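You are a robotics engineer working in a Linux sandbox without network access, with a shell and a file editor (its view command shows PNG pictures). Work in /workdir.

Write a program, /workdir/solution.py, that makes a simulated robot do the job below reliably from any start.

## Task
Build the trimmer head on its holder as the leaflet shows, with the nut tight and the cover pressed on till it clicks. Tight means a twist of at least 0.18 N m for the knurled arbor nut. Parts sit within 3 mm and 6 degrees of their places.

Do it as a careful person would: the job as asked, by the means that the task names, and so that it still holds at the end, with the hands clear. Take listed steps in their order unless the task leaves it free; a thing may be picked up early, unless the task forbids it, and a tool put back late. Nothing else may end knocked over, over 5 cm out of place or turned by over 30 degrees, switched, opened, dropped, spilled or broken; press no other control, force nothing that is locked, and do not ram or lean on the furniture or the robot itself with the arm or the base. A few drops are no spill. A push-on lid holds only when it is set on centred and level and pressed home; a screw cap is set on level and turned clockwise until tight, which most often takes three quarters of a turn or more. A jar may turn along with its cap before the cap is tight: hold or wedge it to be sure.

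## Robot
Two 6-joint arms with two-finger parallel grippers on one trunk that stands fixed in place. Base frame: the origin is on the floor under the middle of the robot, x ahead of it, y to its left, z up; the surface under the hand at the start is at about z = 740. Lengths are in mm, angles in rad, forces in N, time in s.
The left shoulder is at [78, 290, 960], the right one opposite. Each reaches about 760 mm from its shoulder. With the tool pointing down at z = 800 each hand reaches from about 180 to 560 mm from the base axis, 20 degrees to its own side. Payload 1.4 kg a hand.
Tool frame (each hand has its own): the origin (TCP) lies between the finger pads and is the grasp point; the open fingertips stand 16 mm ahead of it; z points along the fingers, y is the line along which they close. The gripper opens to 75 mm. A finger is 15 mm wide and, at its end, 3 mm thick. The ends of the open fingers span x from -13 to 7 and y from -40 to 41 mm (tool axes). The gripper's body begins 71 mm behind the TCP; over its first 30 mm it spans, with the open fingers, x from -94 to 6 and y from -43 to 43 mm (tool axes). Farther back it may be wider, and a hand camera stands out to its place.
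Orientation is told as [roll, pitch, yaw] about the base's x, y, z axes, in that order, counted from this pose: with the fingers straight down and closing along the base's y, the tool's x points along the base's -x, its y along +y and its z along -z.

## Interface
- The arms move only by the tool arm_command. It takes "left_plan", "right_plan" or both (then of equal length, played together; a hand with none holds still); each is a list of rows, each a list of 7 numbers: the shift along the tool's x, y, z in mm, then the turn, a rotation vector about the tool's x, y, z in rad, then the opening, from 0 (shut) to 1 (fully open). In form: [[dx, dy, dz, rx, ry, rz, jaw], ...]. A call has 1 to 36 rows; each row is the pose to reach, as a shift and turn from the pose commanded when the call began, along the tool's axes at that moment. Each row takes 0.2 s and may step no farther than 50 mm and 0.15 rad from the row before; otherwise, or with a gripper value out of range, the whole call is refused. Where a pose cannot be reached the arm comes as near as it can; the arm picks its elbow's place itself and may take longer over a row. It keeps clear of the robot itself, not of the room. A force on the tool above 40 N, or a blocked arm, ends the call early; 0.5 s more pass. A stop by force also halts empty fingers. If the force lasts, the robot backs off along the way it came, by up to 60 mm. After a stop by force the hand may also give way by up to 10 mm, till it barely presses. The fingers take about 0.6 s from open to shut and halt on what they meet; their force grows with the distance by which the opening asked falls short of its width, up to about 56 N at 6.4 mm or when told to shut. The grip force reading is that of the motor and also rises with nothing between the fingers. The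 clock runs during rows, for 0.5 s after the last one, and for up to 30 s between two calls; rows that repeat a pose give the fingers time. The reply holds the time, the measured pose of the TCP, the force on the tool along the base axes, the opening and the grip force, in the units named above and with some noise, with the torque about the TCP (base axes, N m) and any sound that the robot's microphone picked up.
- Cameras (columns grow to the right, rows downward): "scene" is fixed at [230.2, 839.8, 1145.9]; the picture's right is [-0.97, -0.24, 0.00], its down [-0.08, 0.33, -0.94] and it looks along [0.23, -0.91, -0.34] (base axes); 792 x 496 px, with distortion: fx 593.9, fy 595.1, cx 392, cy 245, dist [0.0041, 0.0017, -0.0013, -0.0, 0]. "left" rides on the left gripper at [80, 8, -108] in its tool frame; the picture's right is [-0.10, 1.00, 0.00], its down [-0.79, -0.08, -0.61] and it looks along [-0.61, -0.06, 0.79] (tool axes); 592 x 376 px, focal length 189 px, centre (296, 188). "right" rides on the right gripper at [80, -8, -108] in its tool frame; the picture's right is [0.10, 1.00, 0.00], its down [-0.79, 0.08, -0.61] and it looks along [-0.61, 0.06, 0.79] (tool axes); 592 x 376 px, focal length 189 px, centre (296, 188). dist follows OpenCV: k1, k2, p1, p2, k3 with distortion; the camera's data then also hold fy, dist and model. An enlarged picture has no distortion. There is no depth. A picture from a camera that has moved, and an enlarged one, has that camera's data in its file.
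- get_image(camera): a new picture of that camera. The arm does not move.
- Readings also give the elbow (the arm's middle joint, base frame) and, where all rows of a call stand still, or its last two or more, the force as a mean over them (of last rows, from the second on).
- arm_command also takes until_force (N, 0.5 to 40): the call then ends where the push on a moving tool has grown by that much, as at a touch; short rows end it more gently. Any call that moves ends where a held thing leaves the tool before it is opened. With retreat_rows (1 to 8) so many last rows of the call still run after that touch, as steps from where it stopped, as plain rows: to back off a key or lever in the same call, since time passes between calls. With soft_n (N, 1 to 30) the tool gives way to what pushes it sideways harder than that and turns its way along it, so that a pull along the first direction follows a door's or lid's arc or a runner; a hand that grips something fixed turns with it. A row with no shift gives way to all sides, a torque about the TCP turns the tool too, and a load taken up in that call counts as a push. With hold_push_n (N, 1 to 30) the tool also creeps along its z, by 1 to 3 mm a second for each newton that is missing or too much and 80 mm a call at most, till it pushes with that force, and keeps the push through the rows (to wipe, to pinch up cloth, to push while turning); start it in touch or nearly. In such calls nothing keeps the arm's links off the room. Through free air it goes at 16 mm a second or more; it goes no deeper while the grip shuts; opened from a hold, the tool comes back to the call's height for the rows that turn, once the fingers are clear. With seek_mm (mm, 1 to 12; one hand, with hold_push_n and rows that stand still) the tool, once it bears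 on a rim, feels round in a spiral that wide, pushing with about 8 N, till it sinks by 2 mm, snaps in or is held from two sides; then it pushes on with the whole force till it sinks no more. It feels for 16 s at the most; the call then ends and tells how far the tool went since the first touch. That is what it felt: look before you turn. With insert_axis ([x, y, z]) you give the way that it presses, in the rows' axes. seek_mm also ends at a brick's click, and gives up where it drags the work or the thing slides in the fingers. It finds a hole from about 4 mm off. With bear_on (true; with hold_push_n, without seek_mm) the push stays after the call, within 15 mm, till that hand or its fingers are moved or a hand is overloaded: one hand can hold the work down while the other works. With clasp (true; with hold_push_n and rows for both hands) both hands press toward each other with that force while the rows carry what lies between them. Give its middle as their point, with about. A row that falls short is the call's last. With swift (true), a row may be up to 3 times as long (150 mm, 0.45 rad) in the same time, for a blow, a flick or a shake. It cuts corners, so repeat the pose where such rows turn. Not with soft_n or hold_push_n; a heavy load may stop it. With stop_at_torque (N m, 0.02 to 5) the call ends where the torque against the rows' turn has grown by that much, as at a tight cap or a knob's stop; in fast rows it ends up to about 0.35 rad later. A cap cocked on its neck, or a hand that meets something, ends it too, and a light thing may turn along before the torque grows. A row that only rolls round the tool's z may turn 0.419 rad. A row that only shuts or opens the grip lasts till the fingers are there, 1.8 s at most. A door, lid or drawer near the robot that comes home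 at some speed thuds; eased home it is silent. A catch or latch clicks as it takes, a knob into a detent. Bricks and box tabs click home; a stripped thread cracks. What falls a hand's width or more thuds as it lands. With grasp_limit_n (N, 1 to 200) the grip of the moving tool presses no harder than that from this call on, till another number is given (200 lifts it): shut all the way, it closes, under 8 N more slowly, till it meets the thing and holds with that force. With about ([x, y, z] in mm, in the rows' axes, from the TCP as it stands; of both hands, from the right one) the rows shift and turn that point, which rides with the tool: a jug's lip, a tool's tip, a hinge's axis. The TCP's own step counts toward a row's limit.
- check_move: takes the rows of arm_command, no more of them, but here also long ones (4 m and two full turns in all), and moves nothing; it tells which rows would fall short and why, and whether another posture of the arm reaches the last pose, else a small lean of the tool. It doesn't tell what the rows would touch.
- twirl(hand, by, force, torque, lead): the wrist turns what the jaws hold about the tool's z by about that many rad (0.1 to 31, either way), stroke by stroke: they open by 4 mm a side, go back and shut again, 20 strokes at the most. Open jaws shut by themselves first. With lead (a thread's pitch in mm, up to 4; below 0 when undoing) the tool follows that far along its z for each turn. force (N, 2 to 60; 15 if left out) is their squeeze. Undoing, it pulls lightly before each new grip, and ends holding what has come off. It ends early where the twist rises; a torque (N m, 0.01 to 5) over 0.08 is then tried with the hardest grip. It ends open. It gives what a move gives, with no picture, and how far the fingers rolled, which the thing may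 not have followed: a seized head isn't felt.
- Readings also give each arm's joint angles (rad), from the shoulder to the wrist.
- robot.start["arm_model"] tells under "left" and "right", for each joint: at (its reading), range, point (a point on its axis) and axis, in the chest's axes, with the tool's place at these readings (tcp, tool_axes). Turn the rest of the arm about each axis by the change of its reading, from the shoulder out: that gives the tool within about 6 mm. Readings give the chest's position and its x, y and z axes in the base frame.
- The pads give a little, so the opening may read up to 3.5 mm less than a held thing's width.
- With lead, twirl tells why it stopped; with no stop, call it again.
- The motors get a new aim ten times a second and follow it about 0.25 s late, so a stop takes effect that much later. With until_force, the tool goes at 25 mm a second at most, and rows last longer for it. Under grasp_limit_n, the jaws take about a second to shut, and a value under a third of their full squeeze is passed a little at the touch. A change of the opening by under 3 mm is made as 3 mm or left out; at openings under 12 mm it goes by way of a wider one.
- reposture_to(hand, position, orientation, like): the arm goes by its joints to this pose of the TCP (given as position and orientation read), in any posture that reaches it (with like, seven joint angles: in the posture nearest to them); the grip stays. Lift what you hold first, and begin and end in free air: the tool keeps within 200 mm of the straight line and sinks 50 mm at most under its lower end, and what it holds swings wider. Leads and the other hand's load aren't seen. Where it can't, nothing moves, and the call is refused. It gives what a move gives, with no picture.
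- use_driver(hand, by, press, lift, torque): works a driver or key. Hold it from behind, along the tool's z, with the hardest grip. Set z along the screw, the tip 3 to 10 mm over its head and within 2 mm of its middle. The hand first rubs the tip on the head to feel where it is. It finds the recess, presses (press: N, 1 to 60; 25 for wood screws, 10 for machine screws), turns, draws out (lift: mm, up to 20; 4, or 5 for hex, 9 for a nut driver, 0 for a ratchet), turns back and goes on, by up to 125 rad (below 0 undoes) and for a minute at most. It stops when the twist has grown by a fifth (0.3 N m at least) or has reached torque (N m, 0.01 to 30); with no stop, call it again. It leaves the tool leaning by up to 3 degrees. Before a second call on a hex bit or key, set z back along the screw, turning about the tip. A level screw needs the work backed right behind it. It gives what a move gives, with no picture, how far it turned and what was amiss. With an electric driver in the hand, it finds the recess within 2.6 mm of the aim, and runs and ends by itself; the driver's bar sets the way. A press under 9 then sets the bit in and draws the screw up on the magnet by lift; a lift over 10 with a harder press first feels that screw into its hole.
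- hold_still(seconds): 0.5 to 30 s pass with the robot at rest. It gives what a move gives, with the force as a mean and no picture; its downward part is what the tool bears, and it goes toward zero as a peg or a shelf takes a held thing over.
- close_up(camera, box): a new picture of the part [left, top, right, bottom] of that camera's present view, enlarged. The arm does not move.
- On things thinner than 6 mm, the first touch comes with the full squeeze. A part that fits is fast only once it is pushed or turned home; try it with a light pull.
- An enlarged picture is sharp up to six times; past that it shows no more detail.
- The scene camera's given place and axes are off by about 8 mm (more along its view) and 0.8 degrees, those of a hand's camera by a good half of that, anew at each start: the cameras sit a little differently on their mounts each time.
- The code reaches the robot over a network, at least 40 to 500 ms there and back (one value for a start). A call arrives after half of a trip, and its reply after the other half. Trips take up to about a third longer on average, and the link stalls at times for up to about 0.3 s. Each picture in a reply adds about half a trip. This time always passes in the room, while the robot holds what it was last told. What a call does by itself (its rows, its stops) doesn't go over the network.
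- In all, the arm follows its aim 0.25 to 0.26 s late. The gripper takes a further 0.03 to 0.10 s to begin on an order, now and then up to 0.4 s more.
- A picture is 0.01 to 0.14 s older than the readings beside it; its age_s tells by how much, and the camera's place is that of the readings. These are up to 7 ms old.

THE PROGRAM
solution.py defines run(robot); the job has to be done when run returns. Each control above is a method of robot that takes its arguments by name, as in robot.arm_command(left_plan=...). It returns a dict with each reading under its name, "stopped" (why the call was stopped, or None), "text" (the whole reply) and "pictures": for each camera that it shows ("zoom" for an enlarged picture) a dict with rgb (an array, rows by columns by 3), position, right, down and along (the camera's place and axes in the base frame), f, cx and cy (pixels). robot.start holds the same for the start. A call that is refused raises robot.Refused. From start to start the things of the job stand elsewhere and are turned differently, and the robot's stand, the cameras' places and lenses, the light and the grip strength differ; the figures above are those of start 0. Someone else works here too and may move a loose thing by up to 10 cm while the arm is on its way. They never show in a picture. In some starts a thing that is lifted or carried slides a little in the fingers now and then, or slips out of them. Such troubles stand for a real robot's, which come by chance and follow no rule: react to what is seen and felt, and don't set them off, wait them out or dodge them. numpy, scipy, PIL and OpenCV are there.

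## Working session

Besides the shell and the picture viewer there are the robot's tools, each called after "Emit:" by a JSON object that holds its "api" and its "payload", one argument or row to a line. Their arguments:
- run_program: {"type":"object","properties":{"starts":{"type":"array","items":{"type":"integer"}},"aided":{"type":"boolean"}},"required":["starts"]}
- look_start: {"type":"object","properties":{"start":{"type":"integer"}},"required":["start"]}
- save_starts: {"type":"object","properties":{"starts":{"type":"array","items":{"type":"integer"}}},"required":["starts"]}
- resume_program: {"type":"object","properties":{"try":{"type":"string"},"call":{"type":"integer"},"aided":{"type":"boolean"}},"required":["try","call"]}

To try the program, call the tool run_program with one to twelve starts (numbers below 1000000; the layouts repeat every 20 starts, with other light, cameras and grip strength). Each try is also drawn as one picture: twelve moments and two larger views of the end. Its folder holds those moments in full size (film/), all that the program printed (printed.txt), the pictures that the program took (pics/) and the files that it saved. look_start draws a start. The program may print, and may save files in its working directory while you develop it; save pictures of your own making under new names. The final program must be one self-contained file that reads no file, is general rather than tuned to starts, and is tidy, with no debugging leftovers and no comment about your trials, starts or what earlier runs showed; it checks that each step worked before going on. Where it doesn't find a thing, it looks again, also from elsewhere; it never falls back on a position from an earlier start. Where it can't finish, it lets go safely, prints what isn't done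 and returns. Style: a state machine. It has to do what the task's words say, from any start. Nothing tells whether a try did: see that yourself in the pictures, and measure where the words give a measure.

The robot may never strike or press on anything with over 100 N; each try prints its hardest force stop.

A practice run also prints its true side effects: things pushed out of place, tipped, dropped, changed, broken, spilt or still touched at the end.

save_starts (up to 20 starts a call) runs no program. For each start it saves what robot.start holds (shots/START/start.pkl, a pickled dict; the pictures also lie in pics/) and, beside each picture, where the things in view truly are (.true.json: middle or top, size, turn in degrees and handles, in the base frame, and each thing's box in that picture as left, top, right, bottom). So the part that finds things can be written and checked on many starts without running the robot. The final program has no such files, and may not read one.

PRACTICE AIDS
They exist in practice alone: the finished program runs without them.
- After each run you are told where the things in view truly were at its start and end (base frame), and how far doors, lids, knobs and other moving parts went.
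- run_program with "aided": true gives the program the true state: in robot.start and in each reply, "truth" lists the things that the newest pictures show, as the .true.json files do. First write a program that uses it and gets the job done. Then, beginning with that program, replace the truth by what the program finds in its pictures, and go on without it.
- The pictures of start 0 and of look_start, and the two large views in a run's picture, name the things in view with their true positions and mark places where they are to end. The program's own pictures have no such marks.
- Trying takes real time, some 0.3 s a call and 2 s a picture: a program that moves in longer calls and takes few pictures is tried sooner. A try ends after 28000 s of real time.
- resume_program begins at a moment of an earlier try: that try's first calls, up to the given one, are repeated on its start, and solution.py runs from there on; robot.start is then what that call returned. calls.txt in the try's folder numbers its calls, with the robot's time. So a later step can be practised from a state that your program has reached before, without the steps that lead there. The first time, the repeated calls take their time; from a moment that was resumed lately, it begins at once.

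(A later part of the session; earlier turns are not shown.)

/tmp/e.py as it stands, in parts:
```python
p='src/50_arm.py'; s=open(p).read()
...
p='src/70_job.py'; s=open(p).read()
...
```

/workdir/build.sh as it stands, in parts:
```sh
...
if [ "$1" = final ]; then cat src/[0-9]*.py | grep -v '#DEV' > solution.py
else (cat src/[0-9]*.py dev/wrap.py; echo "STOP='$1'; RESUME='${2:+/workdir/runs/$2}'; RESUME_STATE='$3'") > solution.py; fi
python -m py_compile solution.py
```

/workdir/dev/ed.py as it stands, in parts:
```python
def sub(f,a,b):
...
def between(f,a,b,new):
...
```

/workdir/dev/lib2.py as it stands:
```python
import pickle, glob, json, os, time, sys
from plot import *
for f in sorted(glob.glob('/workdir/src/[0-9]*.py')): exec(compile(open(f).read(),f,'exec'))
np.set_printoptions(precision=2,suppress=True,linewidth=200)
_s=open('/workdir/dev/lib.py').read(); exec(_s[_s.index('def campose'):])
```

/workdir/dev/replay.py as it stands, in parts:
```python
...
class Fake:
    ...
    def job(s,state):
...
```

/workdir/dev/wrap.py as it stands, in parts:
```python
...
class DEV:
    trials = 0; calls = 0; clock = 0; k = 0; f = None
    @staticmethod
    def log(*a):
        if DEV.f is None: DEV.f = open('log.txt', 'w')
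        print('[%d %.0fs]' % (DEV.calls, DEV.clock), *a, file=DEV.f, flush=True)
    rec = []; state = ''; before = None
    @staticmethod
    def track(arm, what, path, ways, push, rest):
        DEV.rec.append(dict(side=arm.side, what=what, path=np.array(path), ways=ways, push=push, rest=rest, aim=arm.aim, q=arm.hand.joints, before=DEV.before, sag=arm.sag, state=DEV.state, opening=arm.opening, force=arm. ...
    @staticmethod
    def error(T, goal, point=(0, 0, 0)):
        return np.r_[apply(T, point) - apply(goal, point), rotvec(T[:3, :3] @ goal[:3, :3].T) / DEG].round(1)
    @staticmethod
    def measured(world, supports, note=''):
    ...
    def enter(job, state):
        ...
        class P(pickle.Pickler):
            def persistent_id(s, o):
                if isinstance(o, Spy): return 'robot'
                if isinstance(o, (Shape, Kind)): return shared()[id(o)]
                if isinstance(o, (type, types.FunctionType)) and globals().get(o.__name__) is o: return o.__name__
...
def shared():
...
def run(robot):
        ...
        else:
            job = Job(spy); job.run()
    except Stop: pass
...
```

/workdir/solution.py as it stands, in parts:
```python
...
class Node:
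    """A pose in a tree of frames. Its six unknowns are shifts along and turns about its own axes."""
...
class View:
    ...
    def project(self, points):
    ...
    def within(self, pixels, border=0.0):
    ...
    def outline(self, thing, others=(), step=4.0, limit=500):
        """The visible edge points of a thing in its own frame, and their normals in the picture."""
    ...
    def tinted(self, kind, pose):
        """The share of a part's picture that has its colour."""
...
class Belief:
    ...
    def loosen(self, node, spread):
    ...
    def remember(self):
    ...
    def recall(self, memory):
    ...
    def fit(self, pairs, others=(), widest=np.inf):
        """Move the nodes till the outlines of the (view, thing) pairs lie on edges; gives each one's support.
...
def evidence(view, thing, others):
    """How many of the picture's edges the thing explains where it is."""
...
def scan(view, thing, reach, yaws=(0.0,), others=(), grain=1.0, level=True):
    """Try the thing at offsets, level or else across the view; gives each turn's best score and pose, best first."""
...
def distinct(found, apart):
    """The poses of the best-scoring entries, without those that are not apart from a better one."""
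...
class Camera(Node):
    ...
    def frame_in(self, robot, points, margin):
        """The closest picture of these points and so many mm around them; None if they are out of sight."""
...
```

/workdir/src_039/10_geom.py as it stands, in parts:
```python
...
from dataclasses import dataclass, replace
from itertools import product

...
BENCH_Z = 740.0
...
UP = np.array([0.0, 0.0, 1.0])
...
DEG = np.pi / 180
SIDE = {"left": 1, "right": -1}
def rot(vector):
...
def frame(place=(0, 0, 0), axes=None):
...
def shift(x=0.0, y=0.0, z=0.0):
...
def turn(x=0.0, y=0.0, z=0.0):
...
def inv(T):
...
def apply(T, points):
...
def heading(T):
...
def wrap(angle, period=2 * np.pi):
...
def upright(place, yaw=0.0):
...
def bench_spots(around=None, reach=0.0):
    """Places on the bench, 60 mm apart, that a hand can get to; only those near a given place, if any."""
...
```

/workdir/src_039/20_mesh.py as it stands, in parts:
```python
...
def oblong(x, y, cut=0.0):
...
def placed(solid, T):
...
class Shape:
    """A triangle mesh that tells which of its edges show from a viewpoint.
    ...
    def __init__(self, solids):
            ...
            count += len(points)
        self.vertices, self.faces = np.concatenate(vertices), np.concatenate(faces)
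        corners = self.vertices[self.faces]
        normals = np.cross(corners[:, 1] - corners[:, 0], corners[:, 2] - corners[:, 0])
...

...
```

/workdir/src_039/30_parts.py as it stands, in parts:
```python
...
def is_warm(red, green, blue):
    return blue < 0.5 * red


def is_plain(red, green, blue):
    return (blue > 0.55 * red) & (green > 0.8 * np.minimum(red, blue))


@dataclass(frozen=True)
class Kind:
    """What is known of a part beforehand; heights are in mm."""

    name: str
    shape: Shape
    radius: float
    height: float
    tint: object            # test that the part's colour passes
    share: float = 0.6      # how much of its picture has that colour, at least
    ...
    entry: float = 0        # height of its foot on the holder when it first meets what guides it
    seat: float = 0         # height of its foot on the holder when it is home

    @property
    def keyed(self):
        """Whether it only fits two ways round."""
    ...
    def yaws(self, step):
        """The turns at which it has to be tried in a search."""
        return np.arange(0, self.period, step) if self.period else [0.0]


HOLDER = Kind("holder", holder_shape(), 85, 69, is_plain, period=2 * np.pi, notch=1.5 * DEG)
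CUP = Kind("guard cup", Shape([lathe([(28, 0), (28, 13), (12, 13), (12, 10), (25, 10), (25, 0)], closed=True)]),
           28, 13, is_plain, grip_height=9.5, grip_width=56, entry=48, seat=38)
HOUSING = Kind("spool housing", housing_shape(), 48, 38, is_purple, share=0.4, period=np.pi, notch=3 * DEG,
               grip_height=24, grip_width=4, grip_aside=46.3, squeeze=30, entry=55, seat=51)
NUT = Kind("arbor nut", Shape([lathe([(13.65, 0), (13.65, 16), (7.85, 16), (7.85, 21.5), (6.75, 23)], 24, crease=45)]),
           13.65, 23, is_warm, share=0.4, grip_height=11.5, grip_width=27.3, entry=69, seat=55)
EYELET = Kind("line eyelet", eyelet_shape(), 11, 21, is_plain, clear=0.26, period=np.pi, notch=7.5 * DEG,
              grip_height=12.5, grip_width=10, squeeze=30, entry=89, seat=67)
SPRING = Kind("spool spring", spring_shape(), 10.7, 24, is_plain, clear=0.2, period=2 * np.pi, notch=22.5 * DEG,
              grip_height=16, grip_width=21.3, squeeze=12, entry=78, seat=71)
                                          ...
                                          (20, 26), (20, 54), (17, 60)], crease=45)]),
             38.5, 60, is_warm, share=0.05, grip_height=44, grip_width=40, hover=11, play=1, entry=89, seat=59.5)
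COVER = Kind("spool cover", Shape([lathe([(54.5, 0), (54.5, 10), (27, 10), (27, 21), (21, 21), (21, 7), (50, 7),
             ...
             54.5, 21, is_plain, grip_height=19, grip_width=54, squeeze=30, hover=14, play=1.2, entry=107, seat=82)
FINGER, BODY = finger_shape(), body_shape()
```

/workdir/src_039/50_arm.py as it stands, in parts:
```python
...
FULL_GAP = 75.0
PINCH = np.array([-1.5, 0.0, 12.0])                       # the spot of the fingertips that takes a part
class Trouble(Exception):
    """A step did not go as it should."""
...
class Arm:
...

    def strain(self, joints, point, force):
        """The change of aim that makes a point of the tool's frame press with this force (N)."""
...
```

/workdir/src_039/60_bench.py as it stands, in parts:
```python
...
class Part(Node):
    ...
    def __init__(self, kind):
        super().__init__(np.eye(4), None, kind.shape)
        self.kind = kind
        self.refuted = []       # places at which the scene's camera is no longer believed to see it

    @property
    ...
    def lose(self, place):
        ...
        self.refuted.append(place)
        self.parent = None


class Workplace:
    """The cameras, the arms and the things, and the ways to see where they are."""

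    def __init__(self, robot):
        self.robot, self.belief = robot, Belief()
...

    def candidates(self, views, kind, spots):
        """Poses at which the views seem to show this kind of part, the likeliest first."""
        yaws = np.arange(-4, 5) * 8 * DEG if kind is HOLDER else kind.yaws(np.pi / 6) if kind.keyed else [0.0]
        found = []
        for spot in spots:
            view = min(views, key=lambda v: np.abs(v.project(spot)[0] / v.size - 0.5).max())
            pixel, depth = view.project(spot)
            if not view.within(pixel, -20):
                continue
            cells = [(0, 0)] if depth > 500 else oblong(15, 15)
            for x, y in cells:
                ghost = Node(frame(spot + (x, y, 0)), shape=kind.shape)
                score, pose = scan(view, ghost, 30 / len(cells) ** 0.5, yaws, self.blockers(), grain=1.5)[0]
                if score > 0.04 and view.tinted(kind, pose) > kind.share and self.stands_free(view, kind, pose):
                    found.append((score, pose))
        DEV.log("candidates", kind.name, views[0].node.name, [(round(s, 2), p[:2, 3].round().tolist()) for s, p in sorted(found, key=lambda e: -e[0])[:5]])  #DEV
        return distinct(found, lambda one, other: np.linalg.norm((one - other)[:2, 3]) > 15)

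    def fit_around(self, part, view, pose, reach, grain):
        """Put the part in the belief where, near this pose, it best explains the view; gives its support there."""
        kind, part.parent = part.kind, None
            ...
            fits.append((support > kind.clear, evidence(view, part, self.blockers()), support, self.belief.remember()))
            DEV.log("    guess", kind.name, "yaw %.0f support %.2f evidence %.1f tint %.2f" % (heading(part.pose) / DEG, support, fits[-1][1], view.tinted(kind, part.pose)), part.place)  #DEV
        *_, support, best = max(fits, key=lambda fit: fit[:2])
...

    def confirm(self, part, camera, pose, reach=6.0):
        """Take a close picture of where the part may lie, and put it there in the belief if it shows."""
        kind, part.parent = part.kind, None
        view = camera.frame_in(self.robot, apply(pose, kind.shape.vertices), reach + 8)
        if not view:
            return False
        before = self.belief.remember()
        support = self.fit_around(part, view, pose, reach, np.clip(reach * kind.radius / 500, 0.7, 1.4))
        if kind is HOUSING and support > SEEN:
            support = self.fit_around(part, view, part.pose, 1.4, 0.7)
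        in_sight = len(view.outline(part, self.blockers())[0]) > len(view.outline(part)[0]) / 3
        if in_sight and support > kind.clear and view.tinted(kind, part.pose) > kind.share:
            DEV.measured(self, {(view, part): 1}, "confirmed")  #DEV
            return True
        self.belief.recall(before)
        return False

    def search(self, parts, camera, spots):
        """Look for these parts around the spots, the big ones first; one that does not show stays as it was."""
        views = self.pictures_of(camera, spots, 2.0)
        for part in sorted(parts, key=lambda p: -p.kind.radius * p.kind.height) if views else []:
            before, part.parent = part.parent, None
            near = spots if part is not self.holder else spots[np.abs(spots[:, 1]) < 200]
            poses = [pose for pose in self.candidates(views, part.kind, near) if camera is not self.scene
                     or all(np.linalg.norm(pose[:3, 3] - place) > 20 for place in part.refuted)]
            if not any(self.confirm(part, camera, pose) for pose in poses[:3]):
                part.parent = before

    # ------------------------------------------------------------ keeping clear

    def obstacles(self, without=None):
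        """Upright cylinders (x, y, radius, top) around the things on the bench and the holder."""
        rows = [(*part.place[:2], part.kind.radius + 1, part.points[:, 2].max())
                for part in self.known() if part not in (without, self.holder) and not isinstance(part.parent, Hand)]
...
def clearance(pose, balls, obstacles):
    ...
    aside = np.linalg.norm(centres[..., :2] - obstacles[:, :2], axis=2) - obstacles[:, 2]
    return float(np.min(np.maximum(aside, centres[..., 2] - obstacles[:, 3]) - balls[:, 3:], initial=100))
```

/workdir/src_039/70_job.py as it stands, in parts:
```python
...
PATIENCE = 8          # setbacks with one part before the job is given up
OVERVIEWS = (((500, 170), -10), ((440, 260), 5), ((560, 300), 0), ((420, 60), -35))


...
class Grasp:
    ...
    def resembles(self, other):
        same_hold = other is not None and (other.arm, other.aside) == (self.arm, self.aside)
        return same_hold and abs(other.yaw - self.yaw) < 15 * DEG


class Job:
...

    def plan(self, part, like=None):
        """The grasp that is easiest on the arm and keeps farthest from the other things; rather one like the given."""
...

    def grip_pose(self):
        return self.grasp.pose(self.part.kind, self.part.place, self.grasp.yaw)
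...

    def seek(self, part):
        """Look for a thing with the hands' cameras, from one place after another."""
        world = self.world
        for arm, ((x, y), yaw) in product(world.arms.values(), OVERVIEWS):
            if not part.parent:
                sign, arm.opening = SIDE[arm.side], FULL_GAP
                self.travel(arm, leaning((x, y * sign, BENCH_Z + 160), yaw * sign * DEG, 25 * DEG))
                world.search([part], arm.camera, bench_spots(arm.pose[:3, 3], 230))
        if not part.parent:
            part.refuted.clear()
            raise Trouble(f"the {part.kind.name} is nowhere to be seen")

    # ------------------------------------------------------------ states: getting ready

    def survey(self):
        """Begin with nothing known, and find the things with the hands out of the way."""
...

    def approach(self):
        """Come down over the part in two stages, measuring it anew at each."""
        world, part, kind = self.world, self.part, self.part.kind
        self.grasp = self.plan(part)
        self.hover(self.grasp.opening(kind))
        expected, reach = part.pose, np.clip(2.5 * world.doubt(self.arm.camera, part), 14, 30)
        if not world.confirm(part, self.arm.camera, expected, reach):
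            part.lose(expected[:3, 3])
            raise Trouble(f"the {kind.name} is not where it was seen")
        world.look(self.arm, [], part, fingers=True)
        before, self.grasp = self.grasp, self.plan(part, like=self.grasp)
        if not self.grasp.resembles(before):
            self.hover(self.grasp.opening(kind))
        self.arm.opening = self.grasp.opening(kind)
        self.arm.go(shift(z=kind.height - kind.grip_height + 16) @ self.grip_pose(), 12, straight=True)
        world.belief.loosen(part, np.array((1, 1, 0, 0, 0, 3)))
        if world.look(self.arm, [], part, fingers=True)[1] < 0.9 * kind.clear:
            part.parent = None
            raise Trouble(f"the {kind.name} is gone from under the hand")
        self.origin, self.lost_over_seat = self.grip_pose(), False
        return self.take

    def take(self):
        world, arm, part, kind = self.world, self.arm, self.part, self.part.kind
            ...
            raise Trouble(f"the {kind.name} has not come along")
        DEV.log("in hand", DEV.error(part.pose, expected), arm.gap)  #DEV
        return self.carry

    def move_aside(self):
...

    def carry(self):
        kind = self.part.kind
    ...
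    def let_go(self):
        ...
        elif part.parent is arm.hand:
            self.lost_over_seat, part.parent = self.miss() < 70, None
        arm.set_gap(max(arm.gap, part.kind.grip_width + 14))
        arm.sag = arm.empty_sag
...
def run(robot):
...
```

View /tmp/m.png

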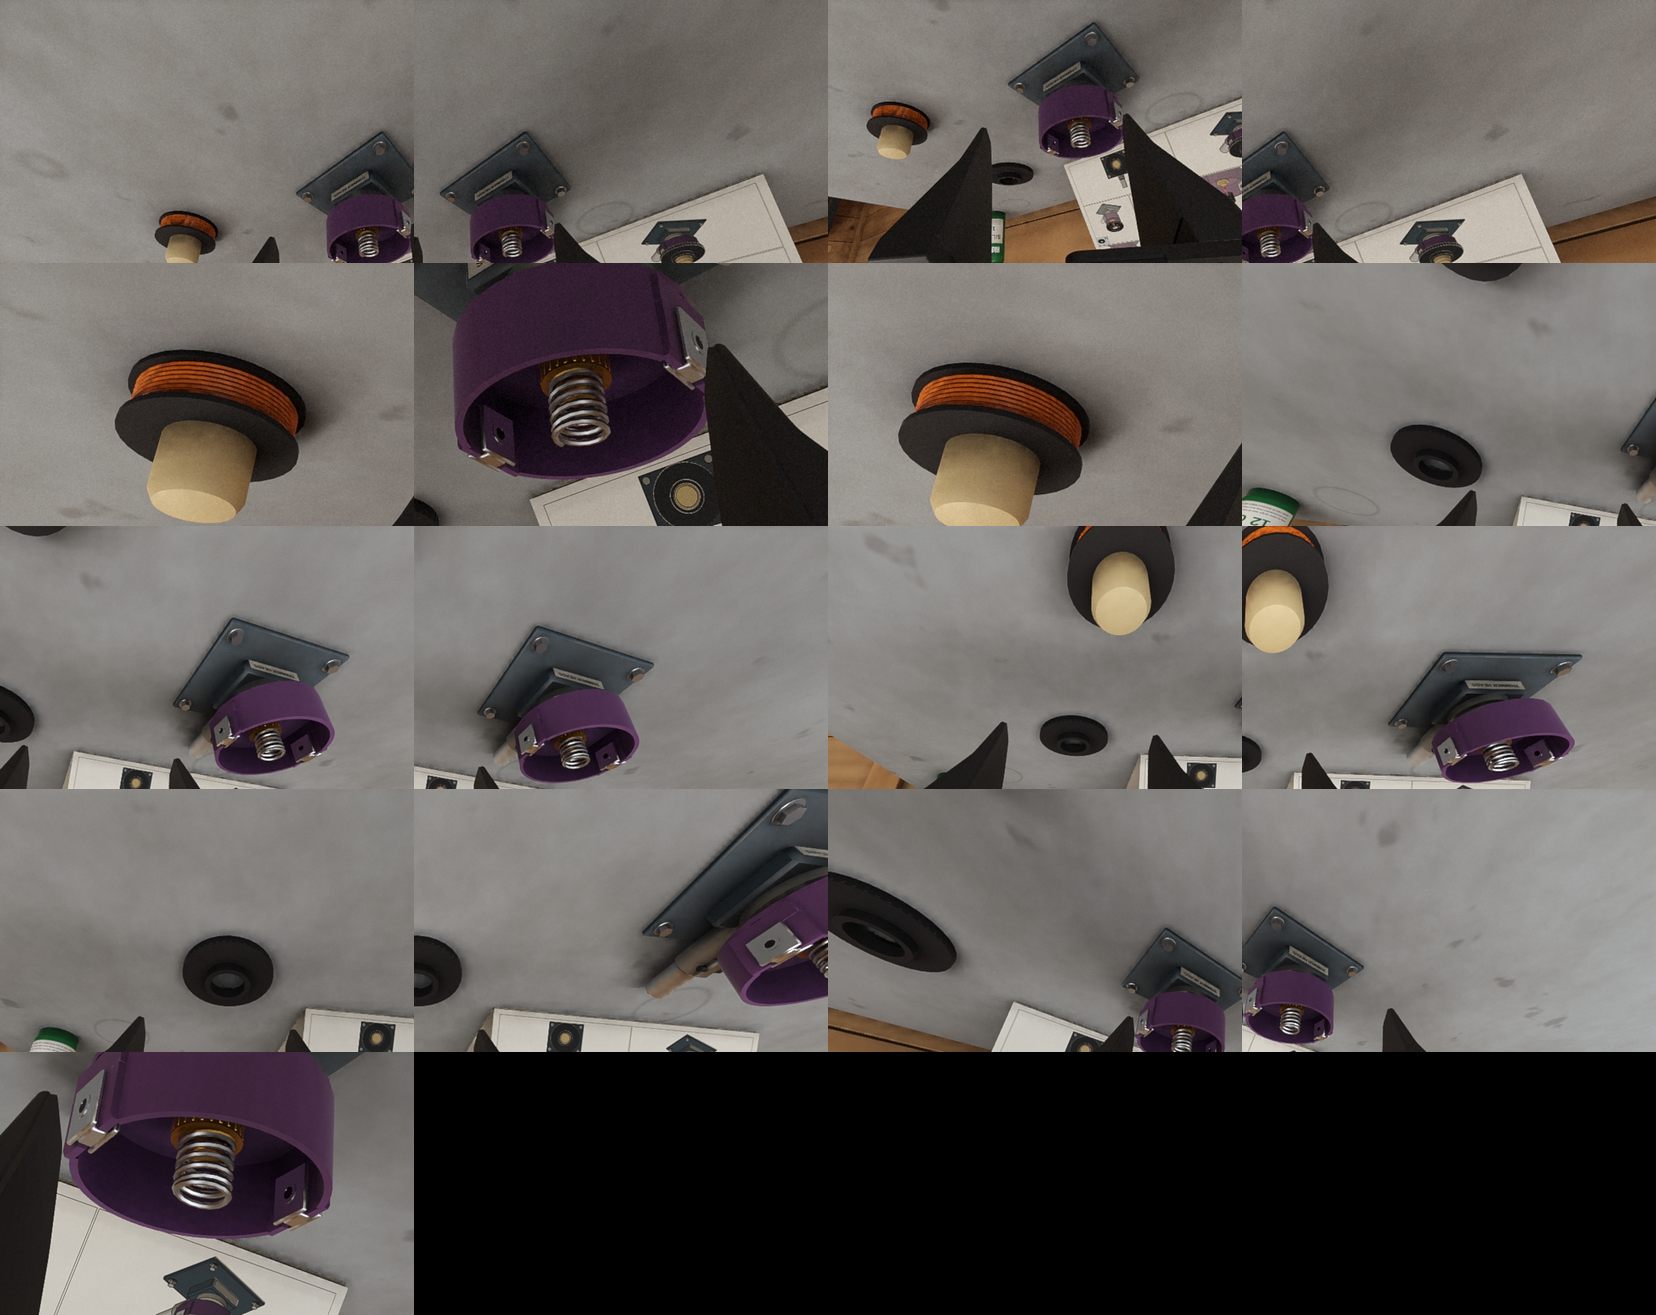

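```bash
cd /workdir && cat > dev/t62.py <<'E'
exec(open('/workdir/dev/replay.py').read())
f=Fake('/workdir/runs/040_start6012'); job=f.job('survey'); w=job.world
G=np.stack(np.meshgrid(np.arange(270,781,30),np.arange(-450,451,30),[740.],indexing='ij'),-1).reshape(-1,3)
keep=np.hypot(G[:,0]-60,np.abs(G[:,1])-300)<740
def cover(side,x,y,yaw,lean,h=160):
    a=w.arms[side]; s=SIDE[side]; T=leaning((x,y*s,740+h),yaw*s*DEG,lean*DEG); C=T@a.camera.local
    L=apply(inv(C),G); px=L[:,:2]/np.maximum(L[:,2:],1)*189+(296,188); d=G-C[:3,3]; ang=np.degrees(np.arctan2(np.hypot(d[:,0],d[:,1]),-d[:,2]))
    return (L[:,2]>50)&(px[:,0]>40)&(px[:,0]<552)&(px[:,1]>30)&(px[:,1]<200)&(np.linalg.norm(d,axis=1)<450)&(ang>18),a.leeway(T),C[:3,3]
def show(vs):
    n=sum(cover(s,*v)[0].astype(int) for v in vs for s in SIDE)
    for v in vs: print(v,'%.2f'%cover('left',*v)[1],cover('left',*v)[2].round())
    for x,row,k in zip(np.arange(270,781,30),n.reshape(18,-1),keep.reshape(18,-1)): print(x,''.join(str(c) if b else ' ' for c,b in zip(row,k)))
show([(500,170,-10,25),(440,260,5,25),(560,300,0,25),(420,60,-35,25)])
show([(330,110,-20,18),(330,300,10,18),(490,300,0,22),(470,130,-25,22)])
a=w.arms['left']
for lean in (-30,-20,46):
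  print('lean',lean)
  for x,y in ((330,200),(390,200),(450,200),(510,200),(390,60),(450,60),(570,150)):
    print(x,y,' '.join('%5.2f'%min(a.leeway(leaning((x,y,z),yaw*DEG,lean*DEG)) for z in (750,800)) for yaw in range(-150,151,30)))
E
python dev/t62.py
```

```text
(500, 170, -10, 25) 0.79 [380. 199. 975.]
(440, 260, 5, 25) 0.89 [317. 257. 975.]
(560, 300, 0, 25) 0.70 [437. 308. 975.]
(420, 60, -35, 25) 0.84 [323. 137. 975.]
270 0000000111111000001111110000000
300 0000000111111100011111110000000
330 0000000111111110111111110000000
360 0000000111111112111111110000000
390 0000000111111222221111110000000
420 1111111122223442443222211111111
450 1111111122244566654432211111111
480 1111111123555666665553211111111
510 1111112224555766675554222111111
540 1122333345666676766664433332211
570 3333334444566678866654443333333
600 3333334444456678766544444333333
630 3333334444446656566444444333333
660 2333344444444456544444444433332
690 1222333444333332333334443332221
720 1112222222222210122222222222111
750 11111122222210   01222222211111
780 11111111111         11111111111
(330, 110, -20, 18) 0.75 [226. 156. 989.]
(330, 300, 10, 18) 0.76 [217. 288. 989.]
(490, 300, 0, 22) 0.76 [371. 308. 981.]
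(470, 130, -25, 22) 0.73 [365. 187. 981.]
270 0000000011111222221111100000000
300 1111111122232222222222211111111
330 1111111113444432344443111111111
360 1111112224444446444444221111111
390 1111222224444566644444222221111
420 1112222223445556555443222222111
450 1122222234566666666654322222211
480 2233333344556666666554333333322
510 2233333444555666665554443333322
540 2222344444554466644554444433222
570 1123344444344444444434444432211
600 1122222222223332333233222222211
630 1122222222222332332222222222211
660 1122222222222122212222222222211
690 1112222222221112111222222222111
720 1111122222111100011112222211111
750 00000100000000   00000000110000
780 00000000000         00000000000
lean -30
330 200  0.14  0.73  0.52  0.28  0.16  0.19  0.35  0.63  0.54 -0.11 -0.88
390 200 -0.04  0.59  0.43  0.11 -0.08 -0.06  0.15  0.48  0.52 -0.12 -0.83
450 200 -0.16  0.48  0.30 -0.22 -0.41 -0.42 -0.26  0.28  0.51 -0.13 -0.80
510 200 -0.24  0.40  0.05 -0.33 -0.40 -0.41 -0.35 -0.18  0.50 -0.13 -0.78
390 60  0.31  0.42 -0.09 -0.40 -0.42 -0.38  0.12  0.62  0.05 -0.61 -1.01
450 60  0.17  0.33 -0.28 -0.39 -0.42 -0.38 -0.27  0.40  0.10 -0.54 -1.11
570 150 -0.20  0.34 -0.18 -0.33 -0.40 -0.40 -0.32 -0.16  0.37 -0.25 -0.87
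lean -20
330 200  0.05  0.62  0.64  0.46  0.37  0.39  0.52  0.73  0.43 -0.18 -0.90
390 200 -0.09  0.50  0.56  0.33  0.20  0.21  0.35  0.59  0.43 -0.17 -0.84
450 200 -0.19  0.41  0.43  0.12 -0.13 -0.13  0.11  0.42  0.43 -0.16 -0.80
510 200 -0.25  0.34  0.23 -0.22 -0.28 -0.29 -0.24  0.14  0.43 -0.15 -0.78
390 60  0.25  0.51  0.18 -0.12 -0.30 -0.01  0.31  0.58  0.01 -0.62 -1.01
450 60  0.13  0.41 -0.19 -0.27 -0.29 -0.26 -0.09  0.45  0.07 -0.55 -1.11
570 150 -0.20  0.31 -0.11 -0.22 -0.27 -0.27 -0.21 -0.10  0.33 -0.26 -0.87
lean 46
330 200 -0.64 -0.21  0.44  0.26  0.08  0.12  0.38  0.18 -0.39 -0.76 -1.05
390 200 -0.66 -0.22  0.43  0.52  0.32  0.33  0.56  0.34 -0.29 -0.70 -1.02
450 200 -0.67 -0.23  0.43  0.79  0.57  0.57  0.77  0.47 -0.20 -0.66 -0.99
510 200 -0.68 -0.36  0.43  0.82  0.84  0.82  0.87  0.56 -0.14 -0.62 -0.96
390 60 -0.37  0.23  0.75  0.63  0.57  0.72  0.68 -0.04 -0.55 -0.90 -1.08
450 60 -0.51  0.17  0.73  0.89  0.79  0.91  0.72  0.09 -0.53 -0.85 -1.13
570 150 -0.62 -0.33  0.46  0.87  1.18  1.18  0.85  0.36 -0.36 -0.66 -1.00
```

```bash
cd /workdir && PYTHONPATH=dev python - <<'E'
from ed import *
sub('10_geom.py','from itertools import product','from functools import cache\nfrom itertools import product')
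sub('20_mesh.py','''        self.vertices, self.faces = np.concatenate(vertices), np.concatenate(faces)
''','''        self.solids, self.vertices, self.faces = solids, np.concatenate(vertices), np.concatenate(faces)
''')
sub('30_parts.py','''def is_plain(red''','''def is_sandy(red, green, blue):
    return (blue < 0.75 * red) & (blue < green)


def is_plain(red''')
sub('30_parts.py','''    return blue < 0.5 * red
''','''    return (blue < 0.5 * red) & (blue < green)
''')
sub('30_parts.py','38.5, 60, is_warm, share=0.05,','38.5, 60, is_sandy, share=0.1,')
sub('30_parts.py','''when it is home

''','''when it is home
    tipped: float = 0       # by how much it has toppled about its y axis

''')
sub('30_parts.py','''if self.period else [0.0]

''','''if self.period else [0.0]

    def toppled(self, tipped, spin=0.0):
        """The part as it lies when it has been turned about its axis and then tipped over."""
        pose = turn(y=tipped) @ upright((0, 0, -self.height / 2), spin)
        x, y, z = apply(pose, self.shape.vertices).T
        shape = Shape([placed(solid, shift(z=-z.min()) @ pose) for solid in self.shape.solids])
        return replace(self, shape=shape, radius=np.hypot(x, y).max(), height=np.ptp(z), period=2 * np.pi,
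                       notch=10 * DEG, grip_height=max(-z.min(), 9), grip_width=np.ptp(y), tipped=tipped)

''')
sub('30_parts.py','''FINGER, BODY =''','''TOPPLED = {NUT: [NUT.toppled(90 * DEG), NUT.toppled(135 * DEG)],
           EYELET: [EYELET.toppled(90 * DEG), EYELET.toppled(90 * DEG, 90 * DEG)],
           SPRING: [SPRING.toppled(90 * DEG), SPRING.toppled(90 * DEG, 90 * DEG), SPRING.toppled(90 * DEG, np.pi)]}
FINGER, BODY =''')

sub('60_bench.py','''        self.kind = kind
''','''        self.kind = kind
        self.guises = [kind]    # the kinds that it may show as: upright, and after a fall also toppled
''')
sub('60_bench.py','''        self.parent = None


class Workplace''','''        self.parent = None

    def may_have_toppled(self):
        self.guises[1:] = TOPPLED.get(self.guises[0], [])


class Workplace''')
between('60_bench.py','    def candidates(self','    def fit_around','''    def candidates(self, views, kind, spots):
        """Poses at which the views seem to show this kind of part, each after its score."""
        yaws = kind.yaws(np.pi / 6) if kind.keyed or kind.tipped else [0.0]
        found = []
        for spot in spots:
            view = min(views, key=lambda v: np.abs(v.project(spot)[0] / v.size - 0.5).max())
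            pixel, depth = view.project(spot)
            if not view.within(pixel, -20):
                continue
            cells = [(0, 0)] if depth > 500 else oblong(15, 15)
            for x, y in cells:
                ghost = Node(frame(spot + (x, y, 0)), shape=kind.shape)
                turns = np.arange(-4, 5) * 8 * DEG if kind is HOLDER else yaws
                score, pose = scan(view, ghost, 30 / len(cells) ** 0.5, turns, self.blockers(), grain=1.5)[0]
                if score > 0.04 and view.tinted(kind, pose) > kind.share and self.stands_free(view, kind, pose):
                    found.append((score, pose))
        DEV.log("candidates", DEV.name(kind), views[0].node.name, [(round(s, 2), p[:2, 3].round().tolist()) for s, p in sorted(found, key=lambda e: -e[0])[:5]])  #DEV
        return found

''')
sub('60_bench.py','DEV.log("    guess", kind.name,','DEV.log("    guess", DEV.name(kind),')
between('60_bench.py','    def confirm(self','    # ------------------------------------------------------------ keeping clear','''    def confirm(self, part, camera, pose, reach=6.0):
        """Take a close picture of where the part may lie, and put it there in the belief if it shows."""
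        part.parent = None
        view = camera.frame_in(self.robot, apply(pose, part.shape.vertices), reach + 8)
        before, fits = self.belief.remember(), []
        for kind in part.guises if view else []:
            part.kind, part.shape = kind, kind.shape
            support = self.fit_around(part, view, pose, reach, np.clip(reach * kind.radius / 500, 0.7, 1.4))
            if kind is HOUSING and support > SEEN:
                support = self.fit_around(part, view, part.pose, 1.4, 0.7)
            in_sight = len(view.outline(part, self.blockers())[0]) > len(view.outline(part)[0]) / 3
            if in_sight and support > kind.clear and view.tinted(kind, part.pose) > kind.share:
                DEV.measured(self, {(view, part): support}, "confirmed " + DEV.name(kind) + " %.0f" % evidence(view, part, self.blockers()))  #DEV
                fits.append((evidence(view, part, self.blockers()), self.belief.remember()))
            self.belief.recall(before)
        if fits:
            self.belief.recall(max(fits, key=lambda fit: fit[0])[1])
        return bool(fits)

    def search(self, parts, camera, spots):
        """Look for these parts around the spots, the big ones first; one that does not show stays as it was."""
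        views = self.pictures_of(camera, spots, 2.0)
        for part in sorted(parts, key=lambda p: -p.kind.radius * p.kind.height) if views else []:
            before, part.parent = part.parent, None
            near = spots if part is not self.holder else spots[np.abs(spots[:, 1]) < 200]
            refuted = part.refuted if camera is self.scene else []
            found = [(score, pose) for kind in part.guises for score, pose in self.candidates(views, kind, near)
                     if all(np.linalg.norm(pose[:3, 3] - place) > 20 for place in refuted)]
            poses = distinct(found, lambda one, other: np.linalg.norm((one - other)[:2, 3]) > 15)
            if not any(self.confirm(part, camera, pose) for pose in poses[:3]):
                part.parent = before

''')

sub('70_job.py','''OVERVIEWS = (((500, 170), -10), ((440, 260), 5), ((560, 300), 0), ((420, 60), -35))
''','''LEANS = np.array([-30, 46]) * DEG    # between which a hand stays clear of the bench
OVERVIEWS = ((330, 110, -20), (330, 300, 10), (470, 130, -25), (480, 320, 0), (560, 240, -5))    # x, y and yaw
''')
sub('70_job.py','''@dataclass
class Grasp:
    arm: Arm
    yaw: float          # of the hand as it takes the part
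    lean: float
    aside: float        # where the pinch is along the closing line, from the part's axis
    skew: float         # by how much the fingers are turned against the part's faces
    seat_yaw: float     # of the hand as it puts the part in
''','''@dataclass
class Grasp:
    arm: Arm
    yaw: float              # of the hand as it takes the part
    lean: float
    aside: float = 0        # where the pinch is along the closing line, from the part's axis
    skew: float = 0         # by how much the fingers are turned against the part's faces
    seat_yaw: float = 0     # of the hand as it puts the part in
''')
sub('70_job.py','''        return same_hold and abs(other.yaw - self.yaw) < 15 * DEG
''','''        return same_hold and abs(other.yaw - self.yaw) < 15 * DEG and abs(other.lean - self.lean) < 30 * DEG

    def raised_lean(self, part):
        """The hand's lean that has a toppled part as nearly upright as it can be set down."""
        return np.clip(self.lean + part.kind.tipped * np.cos(self.yaw - heading(part.pose)), *LEANS)
''')
between('70_job.py','    def plan(self','    def grip_pose','''    def ways_to_fit(self, part):
        """The grasps of an upright part, each with the cost of putting it in from there."""
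        kind, seat = part.kind, self.seat_of(part)
        yaws = np.arange(-120, 121, 6) * DEG
        for arm, lean, aside in product(self.world.arms.values(), np.arange(22, 50, 3) * DEG,
                                        {kind.grip_aside, -kind.grip_aside}):
            @cache
            def placing(yaw):
                pose = Grasp(arm, yaw, lean, aside).pose(kind, seat[:3, 3], yaw)
                return arm.effort(pose, kind.entry - kind.seat + 25)

            if not kind.keyed:
                best = min(yaws, key=placing)
                ways = [(yaw, 0, best) for yaw in yaws]
            else:
                across = heading(part.pose) + np.pi / 2
                skews = np.arange(-90, 90, 6) * DEG if kind is EYELET else [0]
                angles = [0] if kind is EYELET else np.arange(42, 139, 6) * DEG
                ways = [(wrap(across + angle + half + skew), skew, wrap(heading(seat) + np.pi / 2 + angle, np.pi))
                        for angle in angles for half in (0, np.pi) for skew in skews]
            for yaw, skew, seat_yaw in ways:
                grasp = Grasp(arm, yaw, lean, aside, skew, seat_yaw)
                cost = placing(seat_yaw) + 4 * abs(skew) if grasp.square else 6 + 3 * abs(np.sin(2 * skew))
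                yield grasp, cost + 2 * lean ** 2

    def ways_to_raise(self, part):
        """The grasps of a toppled part, each with a cost for the tilt that the hand cannot take out of it."""
        for arm, lean, half in product(self.world.arms.values(), np.linspace(*LEANS, 20), (0, np.pi)):
            grasp = Grasp(arm, wrap(heading(part.pose) + half), lean)
            yield grasp, 12 * (part.kind.tipped - abs(grasp.raised_lean(part) - lean))

    def plan(self, part, like=None):
        """The grasp that is easiest on the arm and keeps farthest from the other things; rather one like the given."""
        kind, obstacles, options = part.kind, self.world.obstacles(without=part), []
        for grasp, cost in self.ways_to_raise(part) if kind.tipped else self.ways_to_fit(part):
            pose = grasp.pose(kind, part.place, grasp.yaw)
            cost += 0.5 * grasp.arm.effort(pose, HOVER)
            if cost < np.inf:
                cost += crowding(pose, grasp.opening(kind), obstacles)
                cost += 0.3 * sum(map(grasp.resembles, self.tried)) - 1.5 * grasp.resembles(like)
                options.append((cost, grasp))
        cost, grasp = min(options, key=lambda option: option[0], default=(np.inf, None))
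        if cost == np.inf:
            raise Trouble(f"no hand can get at the {kind.name}")
        DEV.log("plan", DEV.name(kind), grasp.arm.side, np.round([cost, grasp.yaw / DEG, grasp.lean / DEG, grasp.aside, grasp.skew / DEG, grasp.seat_yaw / DEG], 1))  #DEV
        return grasp

''')
sub('50_arm.py','''    def strain(self''','''    def effort(self, pose, lift):
        """How awkward a pose is for the arm, if it also has to rise by so much from there."""
        leeway = min(self.leeway(pose), self.leeway(shift(z=lift) @ pose))
        joints = inverse(self.side, pose)
        return (np.inf if leeway < 0.1 else 0.3 / leeway) + (joints[4] - np.pi / 2) ** 2 + 0.4 * joints[5] ** 2

    def strain(self''')
sub('60_bench.py','''- balls[:, 3:], initial=100))
''','''- balls[:, 3:], initial=100))


def crowding(pose, gap, obstacles):
    """A cost for how near a hand at this pose comes to the obstacles."""
    room = clearance(pose, hand_spheres(gap), obstacles)
    return np.inf if room < 1 else 16 / room
''')
between('70_job.py','    def seek(self','    # ------------------------------------------------------------ states: getting ready','''    def seek(self, part):
        """Look for a thing with the hands' cameras, from one place after another and each time a little elsewhere."""
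        world = self.world
        for arm, (x, y, yaw) in product(world.arms.values(), OVERVIEWS):
            if not part.parent:
                sign, arm.opening = SIDE[arm.side], FULL_GAP
                vantage = (x, y * sign, BENCH_Z + 160) + rot((0, 0, 2.4 * self.setbacks)) @ (20, 0, 0)
                self.travel(arm, leaning(vantage, yaw * sign * DEG, 20 * DEG))
                world.search([part], arm.camera, bench_spots(arm.camera.pose[:3, 3], 340))
        if not part.parent:
            part.refuted.clear()
            part.may_have_toppled()
            raise Trouble(f"the {part.kind.name} is nowhere to be seen")

''')
between('70_job.py','    def approach(self','    def take(self','''    def approach(self):
        """Come down over the part in two stages, measuring it anew at each."""
        world, part = self.world, self.part
        self.grasp = self.plan(part)
        self.hover(self.grasp.opening(part.kind))
        expected, reach = part.pose, np.clip(2.5 * world.doubt(self.arm.camera, part), 14, 30)
        if not world.confirm(part, self.arm.camera, expected, reach):
            part.lose(expected[:3, 3])
            raise Trouble(f"the {part.kind.name} is not where it was seen")
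        world.look(self.arm, [], part, fingers=True)
        kind, before, self.grasp = part.kind, self.grasp, self.plan(part, like=self.grasp)
        if not self.grasp.resembles(before):
            self.hover(self.grasp.opening(kind))
        self.arm.opening = self.grasp.opening(kind)
        self.arm.go(shift(z=kind.height - kind.grip_height + 16) @ self.grip_pose(), 12, straight=True)
        world.belief.loosen(part, np.array((1, 1, 0, 0, 0, 3)))
        if world.look(self.arm, [], part, fingers=True)[1] < 0.9 * kind.clear:
            part.parent = None
            raise Trouble(f"the {kind.name} is gone from under the hand")
        self.origin, self.lost_over_seat = self.grip_pose(), False
        return self.take

''')
sub('70_job.py','''arm.gap)  #DEV
        return self.carry
''','''arm.gap)  #DEV
        return self.stand_up if kind.tipped else self.carry
''')
sub('70_job.py','''    def carry(self):''','''    def stand_up(self):
        """Raise a toppled part as far as the hand can, where it has the room to try again, and let it settle."""
        arm, part, obstacles = self.arm, self.part, self.world.obstacles()

        def awkwardness(choice):
            poses = [leaning(choice[0] + 10 * UP, choice[1], lean) for lean in LEANS]
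            cost = sum(arm.effort(pose, HOVER) for pose in poses)
            return cost if cost == np.inf else cost + 4 * sum(crowding(pose, FULL_GAP, obstacles) for pose in poses)

        spots = bench_spots((450, 230 * SIDE[arm.side], 0), 130)
        spot, yaw = min(product(spots, np.arange(-90, 91, 15) * DEG), key=awkwardness)
        if awkwardness((spot, yaw)) == np.inf:
            raise Trouble(f"there is no room to stand the {part.kind.name} up")
        self.origin = leaning(spot, yaw, self.grasp.raised_lean(part))
        DEV.log("stand up at", spot, yaw / DEG, self.grasp.raised_lean(part) / DEG, awkwardness((spot, yaw)))  #DEV
        self.put_back()
        DEV.log("  down", part.points[:, 2].min(), apply(arm.pose, PINCH), arm.force)  #DEV
        arm.bear(PINCH, 4)
        DEV.log("  borne", apply(arm.pose, PINCH), arm.force)  #DEV
        DEV.snap(self)  #DEV
        part.parent = None
        arm.set_gap(arm.gap + 16)
        DEV.snap(self)  #DEV
        self.setbacks += 0.5
        return self.find

    def carry(self):''')
sub('70_job.py','''            self.lost_over_seat, part.parent = self.miss() < 70, None
''','''            self.lost_over_seat, part.parent = self.miss() < 70 and not part.kind.tipped, None
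            part.may_have_toppled()
''')
s=open('dev/wrap.py').read()
s=s.replace('''    @staticmethod
    def error(''','''    @staticmethod
    def name(kind): return kind.name + ('/%d/%d' % (kind.tipped / DEG + .5, kind.height) if kind.tipped else '')
    @staticmethod
    def snap(job):
        P = apply(job.arm.pose, PINCH) + np.r_[np.eye(3), -np.eye(3)] * 20; ims = []
        for c in (job.arm.camera, job.world.scene):
            v = c.frame_in(job.robot, P, 10)
            if v: ims.append(cv2.resize(v.rgb if c.name == 'scene' else v.rgb[::-1, ::-1], (592, 376), interpolation=cv2.INTER_AREA))
        DEV.k += 1; cv2.imwrite('v%03d.jpg' % DEV.k, np.hstack(ims)[..., ::-1]); DEV.log('  v%03d snap' % DEV.k)
    @staticmethod
    def error(''')
s=s.replace("if isinstance(o, (Shape, Kind)): return shared()[id(o)]","if isinstance(o, (Shape, Kind)): return shared().get(id(o), 'None')")
s=s.replace('''    return d
''','''    for k, ks in TOPPLED.items():
        for i, o in enumerate(ks): d[id(o)] = 'TOPPLED[%s][%d]' % (d[id(k)], i); d[id(o.shape)] = d[id(o)] + '.shape'
    return d
''')
s=s.replace("job = Job(spy); job.run()","job = globals().get('DevJob', Job)(spy); job.run()")
open('dev/wrap.py','w').write(s)
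E
cat > dev/topple.py <<'E'


class DevJob(Job):
    """Practice only: lays the small parts on their sides, then has the program stand them up."""
    def seat_of(self, part):
        if self.fitted(HOUSING) and self.fitted(HOUSING)[0].parent is self.world.holder: return super().seat_of(part)
        return self.world.holder.pose @ shift(z=part.kind.seat) @ turn(z=np.pi / 2)
    def knock(self, tipped, spin=0.0, drop=0):
        part, w = self.part, self.world; rng = w.belief.random; true = part.guises[0]
        Job.find(self); self.grasp = self.plan(part); self.hover(50)
        if not w.confirm(part, self.arm.camera, part.pose, 20): raise Trouble('dev: not seen')
        kind = part.kind
        if not kind.tipped:
            if kind is not EYELET: spin = rng.uniform(-1, 1) + np.pi / 2 + heading(part.pose)
            kind = replace(kind.toppled(0, spin), grip_height=12); part.local = part.local @ turn(z=-spin)
        kind = replace(kind, tipped=tipped); part.kind, part.shape, part.guises = kind, kind.shape, [kind]
        try:
            self.ways_to_raise = lambda p: [(g, -12 * abs(g.raised_lean(p) - g.lean)) for g, c in Job.ways_to_raise(self, p)]
            self.grasp = self.plan(part); self.hover(self.grasp.opening(kind)); w.look(self.arm, [], part, fingers=True); self.origin = self.grip_pose()
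            self.take(); arm = self.arm; lean = self.grasp.raised_lean(part); obstacles = w.obstacles(); spot = apply(self.origin, PINCH)
            for k in range(500):
                pose = leaning(spot + np.r_[rng.normal(size=2) * (20 + k / 5), 0], rng.uniform(-2, 2), lean)
                if arm.effort(pose, 50) < 4 and crowding(pose, 60, obstacles) < 1: break
            self.origin = pose; self.put_back(); arm.set_gap(arm.gap + 16); DEV.snap(self)
        finally:
            vars(self).pop('ways_to_raise'); part.guises = [true]; part.may_have_toppled()
        part.parent = None; part.kind, part.shape = true, true.shape
    def calibrate(self):
        state = super().calibrate()
        self.world.belief.random = np.random.default_rng(int(self.world.holder.place[0] * 1000))
        if QUICK: self.todo = self.todo[2:6]
        twice = self.world.belief.random.random() < 0.5
        self.knocks = {2: [(1.57, 0)] + [(-1.0, 0)] * twice, 3: [(1.57, 0)], 4: [(1.57, np.pi / 2)], 5: [(1.57, 0)]}
        return state
    def find(self):
        knocks = self.knocks.get(self.world.parts.index(self.part))
        if knocks:
            DEV.log('KNOCK', knocks[0]); self.knock(*knocks.pop(0)); DEV.log('KNOCKED'); self.setbacks = 0
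            return self.find
        return super().find()
    def take(self):
        if QUICK and not self.part.kind.tipped:
            DEV.log('STANDS', self.part.kind.name, self.setbacks); print('stands', self.part.kind.name, self.setbacks); self.todo.pop(0); self.begin_part()
            return self.find if self.todo else self.finish
        return super().take()
E
./build.sh && (cat dev/topple.py; echo "QUICK=True") >> solution.py && python -m py_compile solution.py && python - <<'E'
import sys; sys.path.insert(0,'/workdir/dev')
exec(open('/workdir/dev/replay.py').read())
for ks in TOPPLED.values():
    for k in ks: print(DEV.name(k),k.radius,k.height,k.grip_height,k.grip_width)
E
```

```text
arbor nut/90/27 17.84859938482569 27.300000000000004 13.65 27.3
arbor nut/135/30 17.8471538419733 30.68843430349616 12.904698756654492 27.3
line eyelet/90/10 14.645477117526761 10.4 9 20.0
line eyelet/90/20 11.41474485041168 20.0 10.0 10.4
spool spring/90/21 15.439884854479992 21.191858428704208 10.595929214352104 20.660534293149393
spool spring/90/20 15.618877709859964 20.660534293149393 10.330267146574698 21.191858428704208
spool spring/90/21 15.439884854479992 21.191858428704208 10.595929214352104 20.660534293149393
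```

Emit:
{"api": "run_program", "payload": {
  "starts": [401,402]
}}

```text
start 401: the program ran to its end; ended at 871 s after 289 calls; force stops 0; side effects: none; picture: runs/041_start401/film.png
truly, at the start (base frame, mm): guard cup middle [358.0, 84.0, 746.0], turned -53.0 degrees; spool housing middle [411.0, 304.0, 759.0], turned -51.0 degrees; line eyelet middle [471.0, 197.0, 751.0], turned -100.0 degrees; line eyelet middle [584.0, 145.0, 751.0], turned -64.0 degrees; spool spring middle [421.0, -19.0, 752.0], turned -71.0 degrees; wound spool middle [466.0, -265.0, 771.0], turned -100.0 degrees; knurled arbor nut middle [440.0, -164.0, 751.0], turned -115.0 degrees; spool cover middle [673.0, -280.0, 750.0], turned -126.0 degrees
truly, at the end (base frame, mm): guard cup middle [358.0, 84.0, 746.0], turned -53.0 degrees; spool housing middle [411.0, 304.0, 759.0], turned -51.0 degrees; line eyelet middle [322.0, 162.0, 745.0], turned -60.0 degrees; line eyelet middle [584.0, 145.0, 751.0], turned -64.0 degrees; spool spring middle [421.0, -19.0, 752.0], turned -71.0 degrees; wound spool middle [466.0, -265.0, 771.0], turned -100.0 degrees; knurled arbor nut middle [323.0, -205.0, 751.0], turned -55.0 degrees; spool cover middle [673.0, -280.0, 750.0], turned -126.0 degrees
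stands arbor nut 1.0
setback: no hand can get at the line eyelet
setback: no hand can get at the line eyelet
setback: no hand can get at the line eyelet
setback: no hand can get at the line eyelet
setback: no hand can get at the line eyelet
setback: no hand can get at the line eyelet
setback: no hand can get at the line eyelet
setback: no hand can get at the line eyelet
not done: line eyelet, line eyelet, spool spring

start 402: the program ran to its end; ended at 435 s after 152 calls; force stops 0; side effects: none; picture: runs/041_start402/film.png
truly, at the start (base frame, mm): guard cup middle [407.0, 183.0, 746.0], turned -107.0 degrees; spool housing middle [432.0, 313.0, 759.0], turned -100.0 degrees; line eyelet middle [575.0, 210.0, 751.0], turned -106.0 degrees; line eyelet middle [551.0, 107.0, 751.0], turned -101.0 degrees; spool spring middle [527.0, -137.0, 752.0], turned -84.0 degrees; wound spool middle [405.0, -234.0, 771.0], turned -83.0 degrees; knurled arbor nut middle [378.0, -30.0, 751.0], turned -106.0 degrees; spool cover middle [556.0, -314.0, 750.0], turned -99.0 degrees
truly, at the end (base frame, mm): guard cup middle [407.0, 183.0, 746.0], turned -107.0 degrees; spool housing middle [432.0, 313.0, 759.0], turned -100.0 degrees; line eyelet middle [575.0, 210.0, 751.0], turned -106.0 degrees; line eyelet middle [589.0, 292.0, 745.0], turned 15.0 degrees; spool spring middle [527.0, -137.0, 752.0], turned -84.0 degrees; wound spool middle [405.0, -234.0, 771.0], turned -83.0 degrees; knurled arbor nut middle [294.0, 86.0, 751.0], turned 173.0 degrees; spool cover middle [556.0, -314.0, 750.0], turned -99.0 degrees
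setback: stopped in row 22 (right hand): the held thing left the tool; the commanded pose is now the measured one
stands arbor nut 1
setback: no hand can get at the line eyelet
setback: no hand can get at the line eyelet
setback: no hand can get at the line eyelet
setback: no hand can get at the line eyelet
setback: no hand can get at the line eyelet
setback: no hand can get at the line eyelet
setback: no hand can get at the line eyelet
setback: no hand can get at the line eyelet
setback: no hand can get at the line eyelet
not done: line eyelet, line eyelet, spool spring
```

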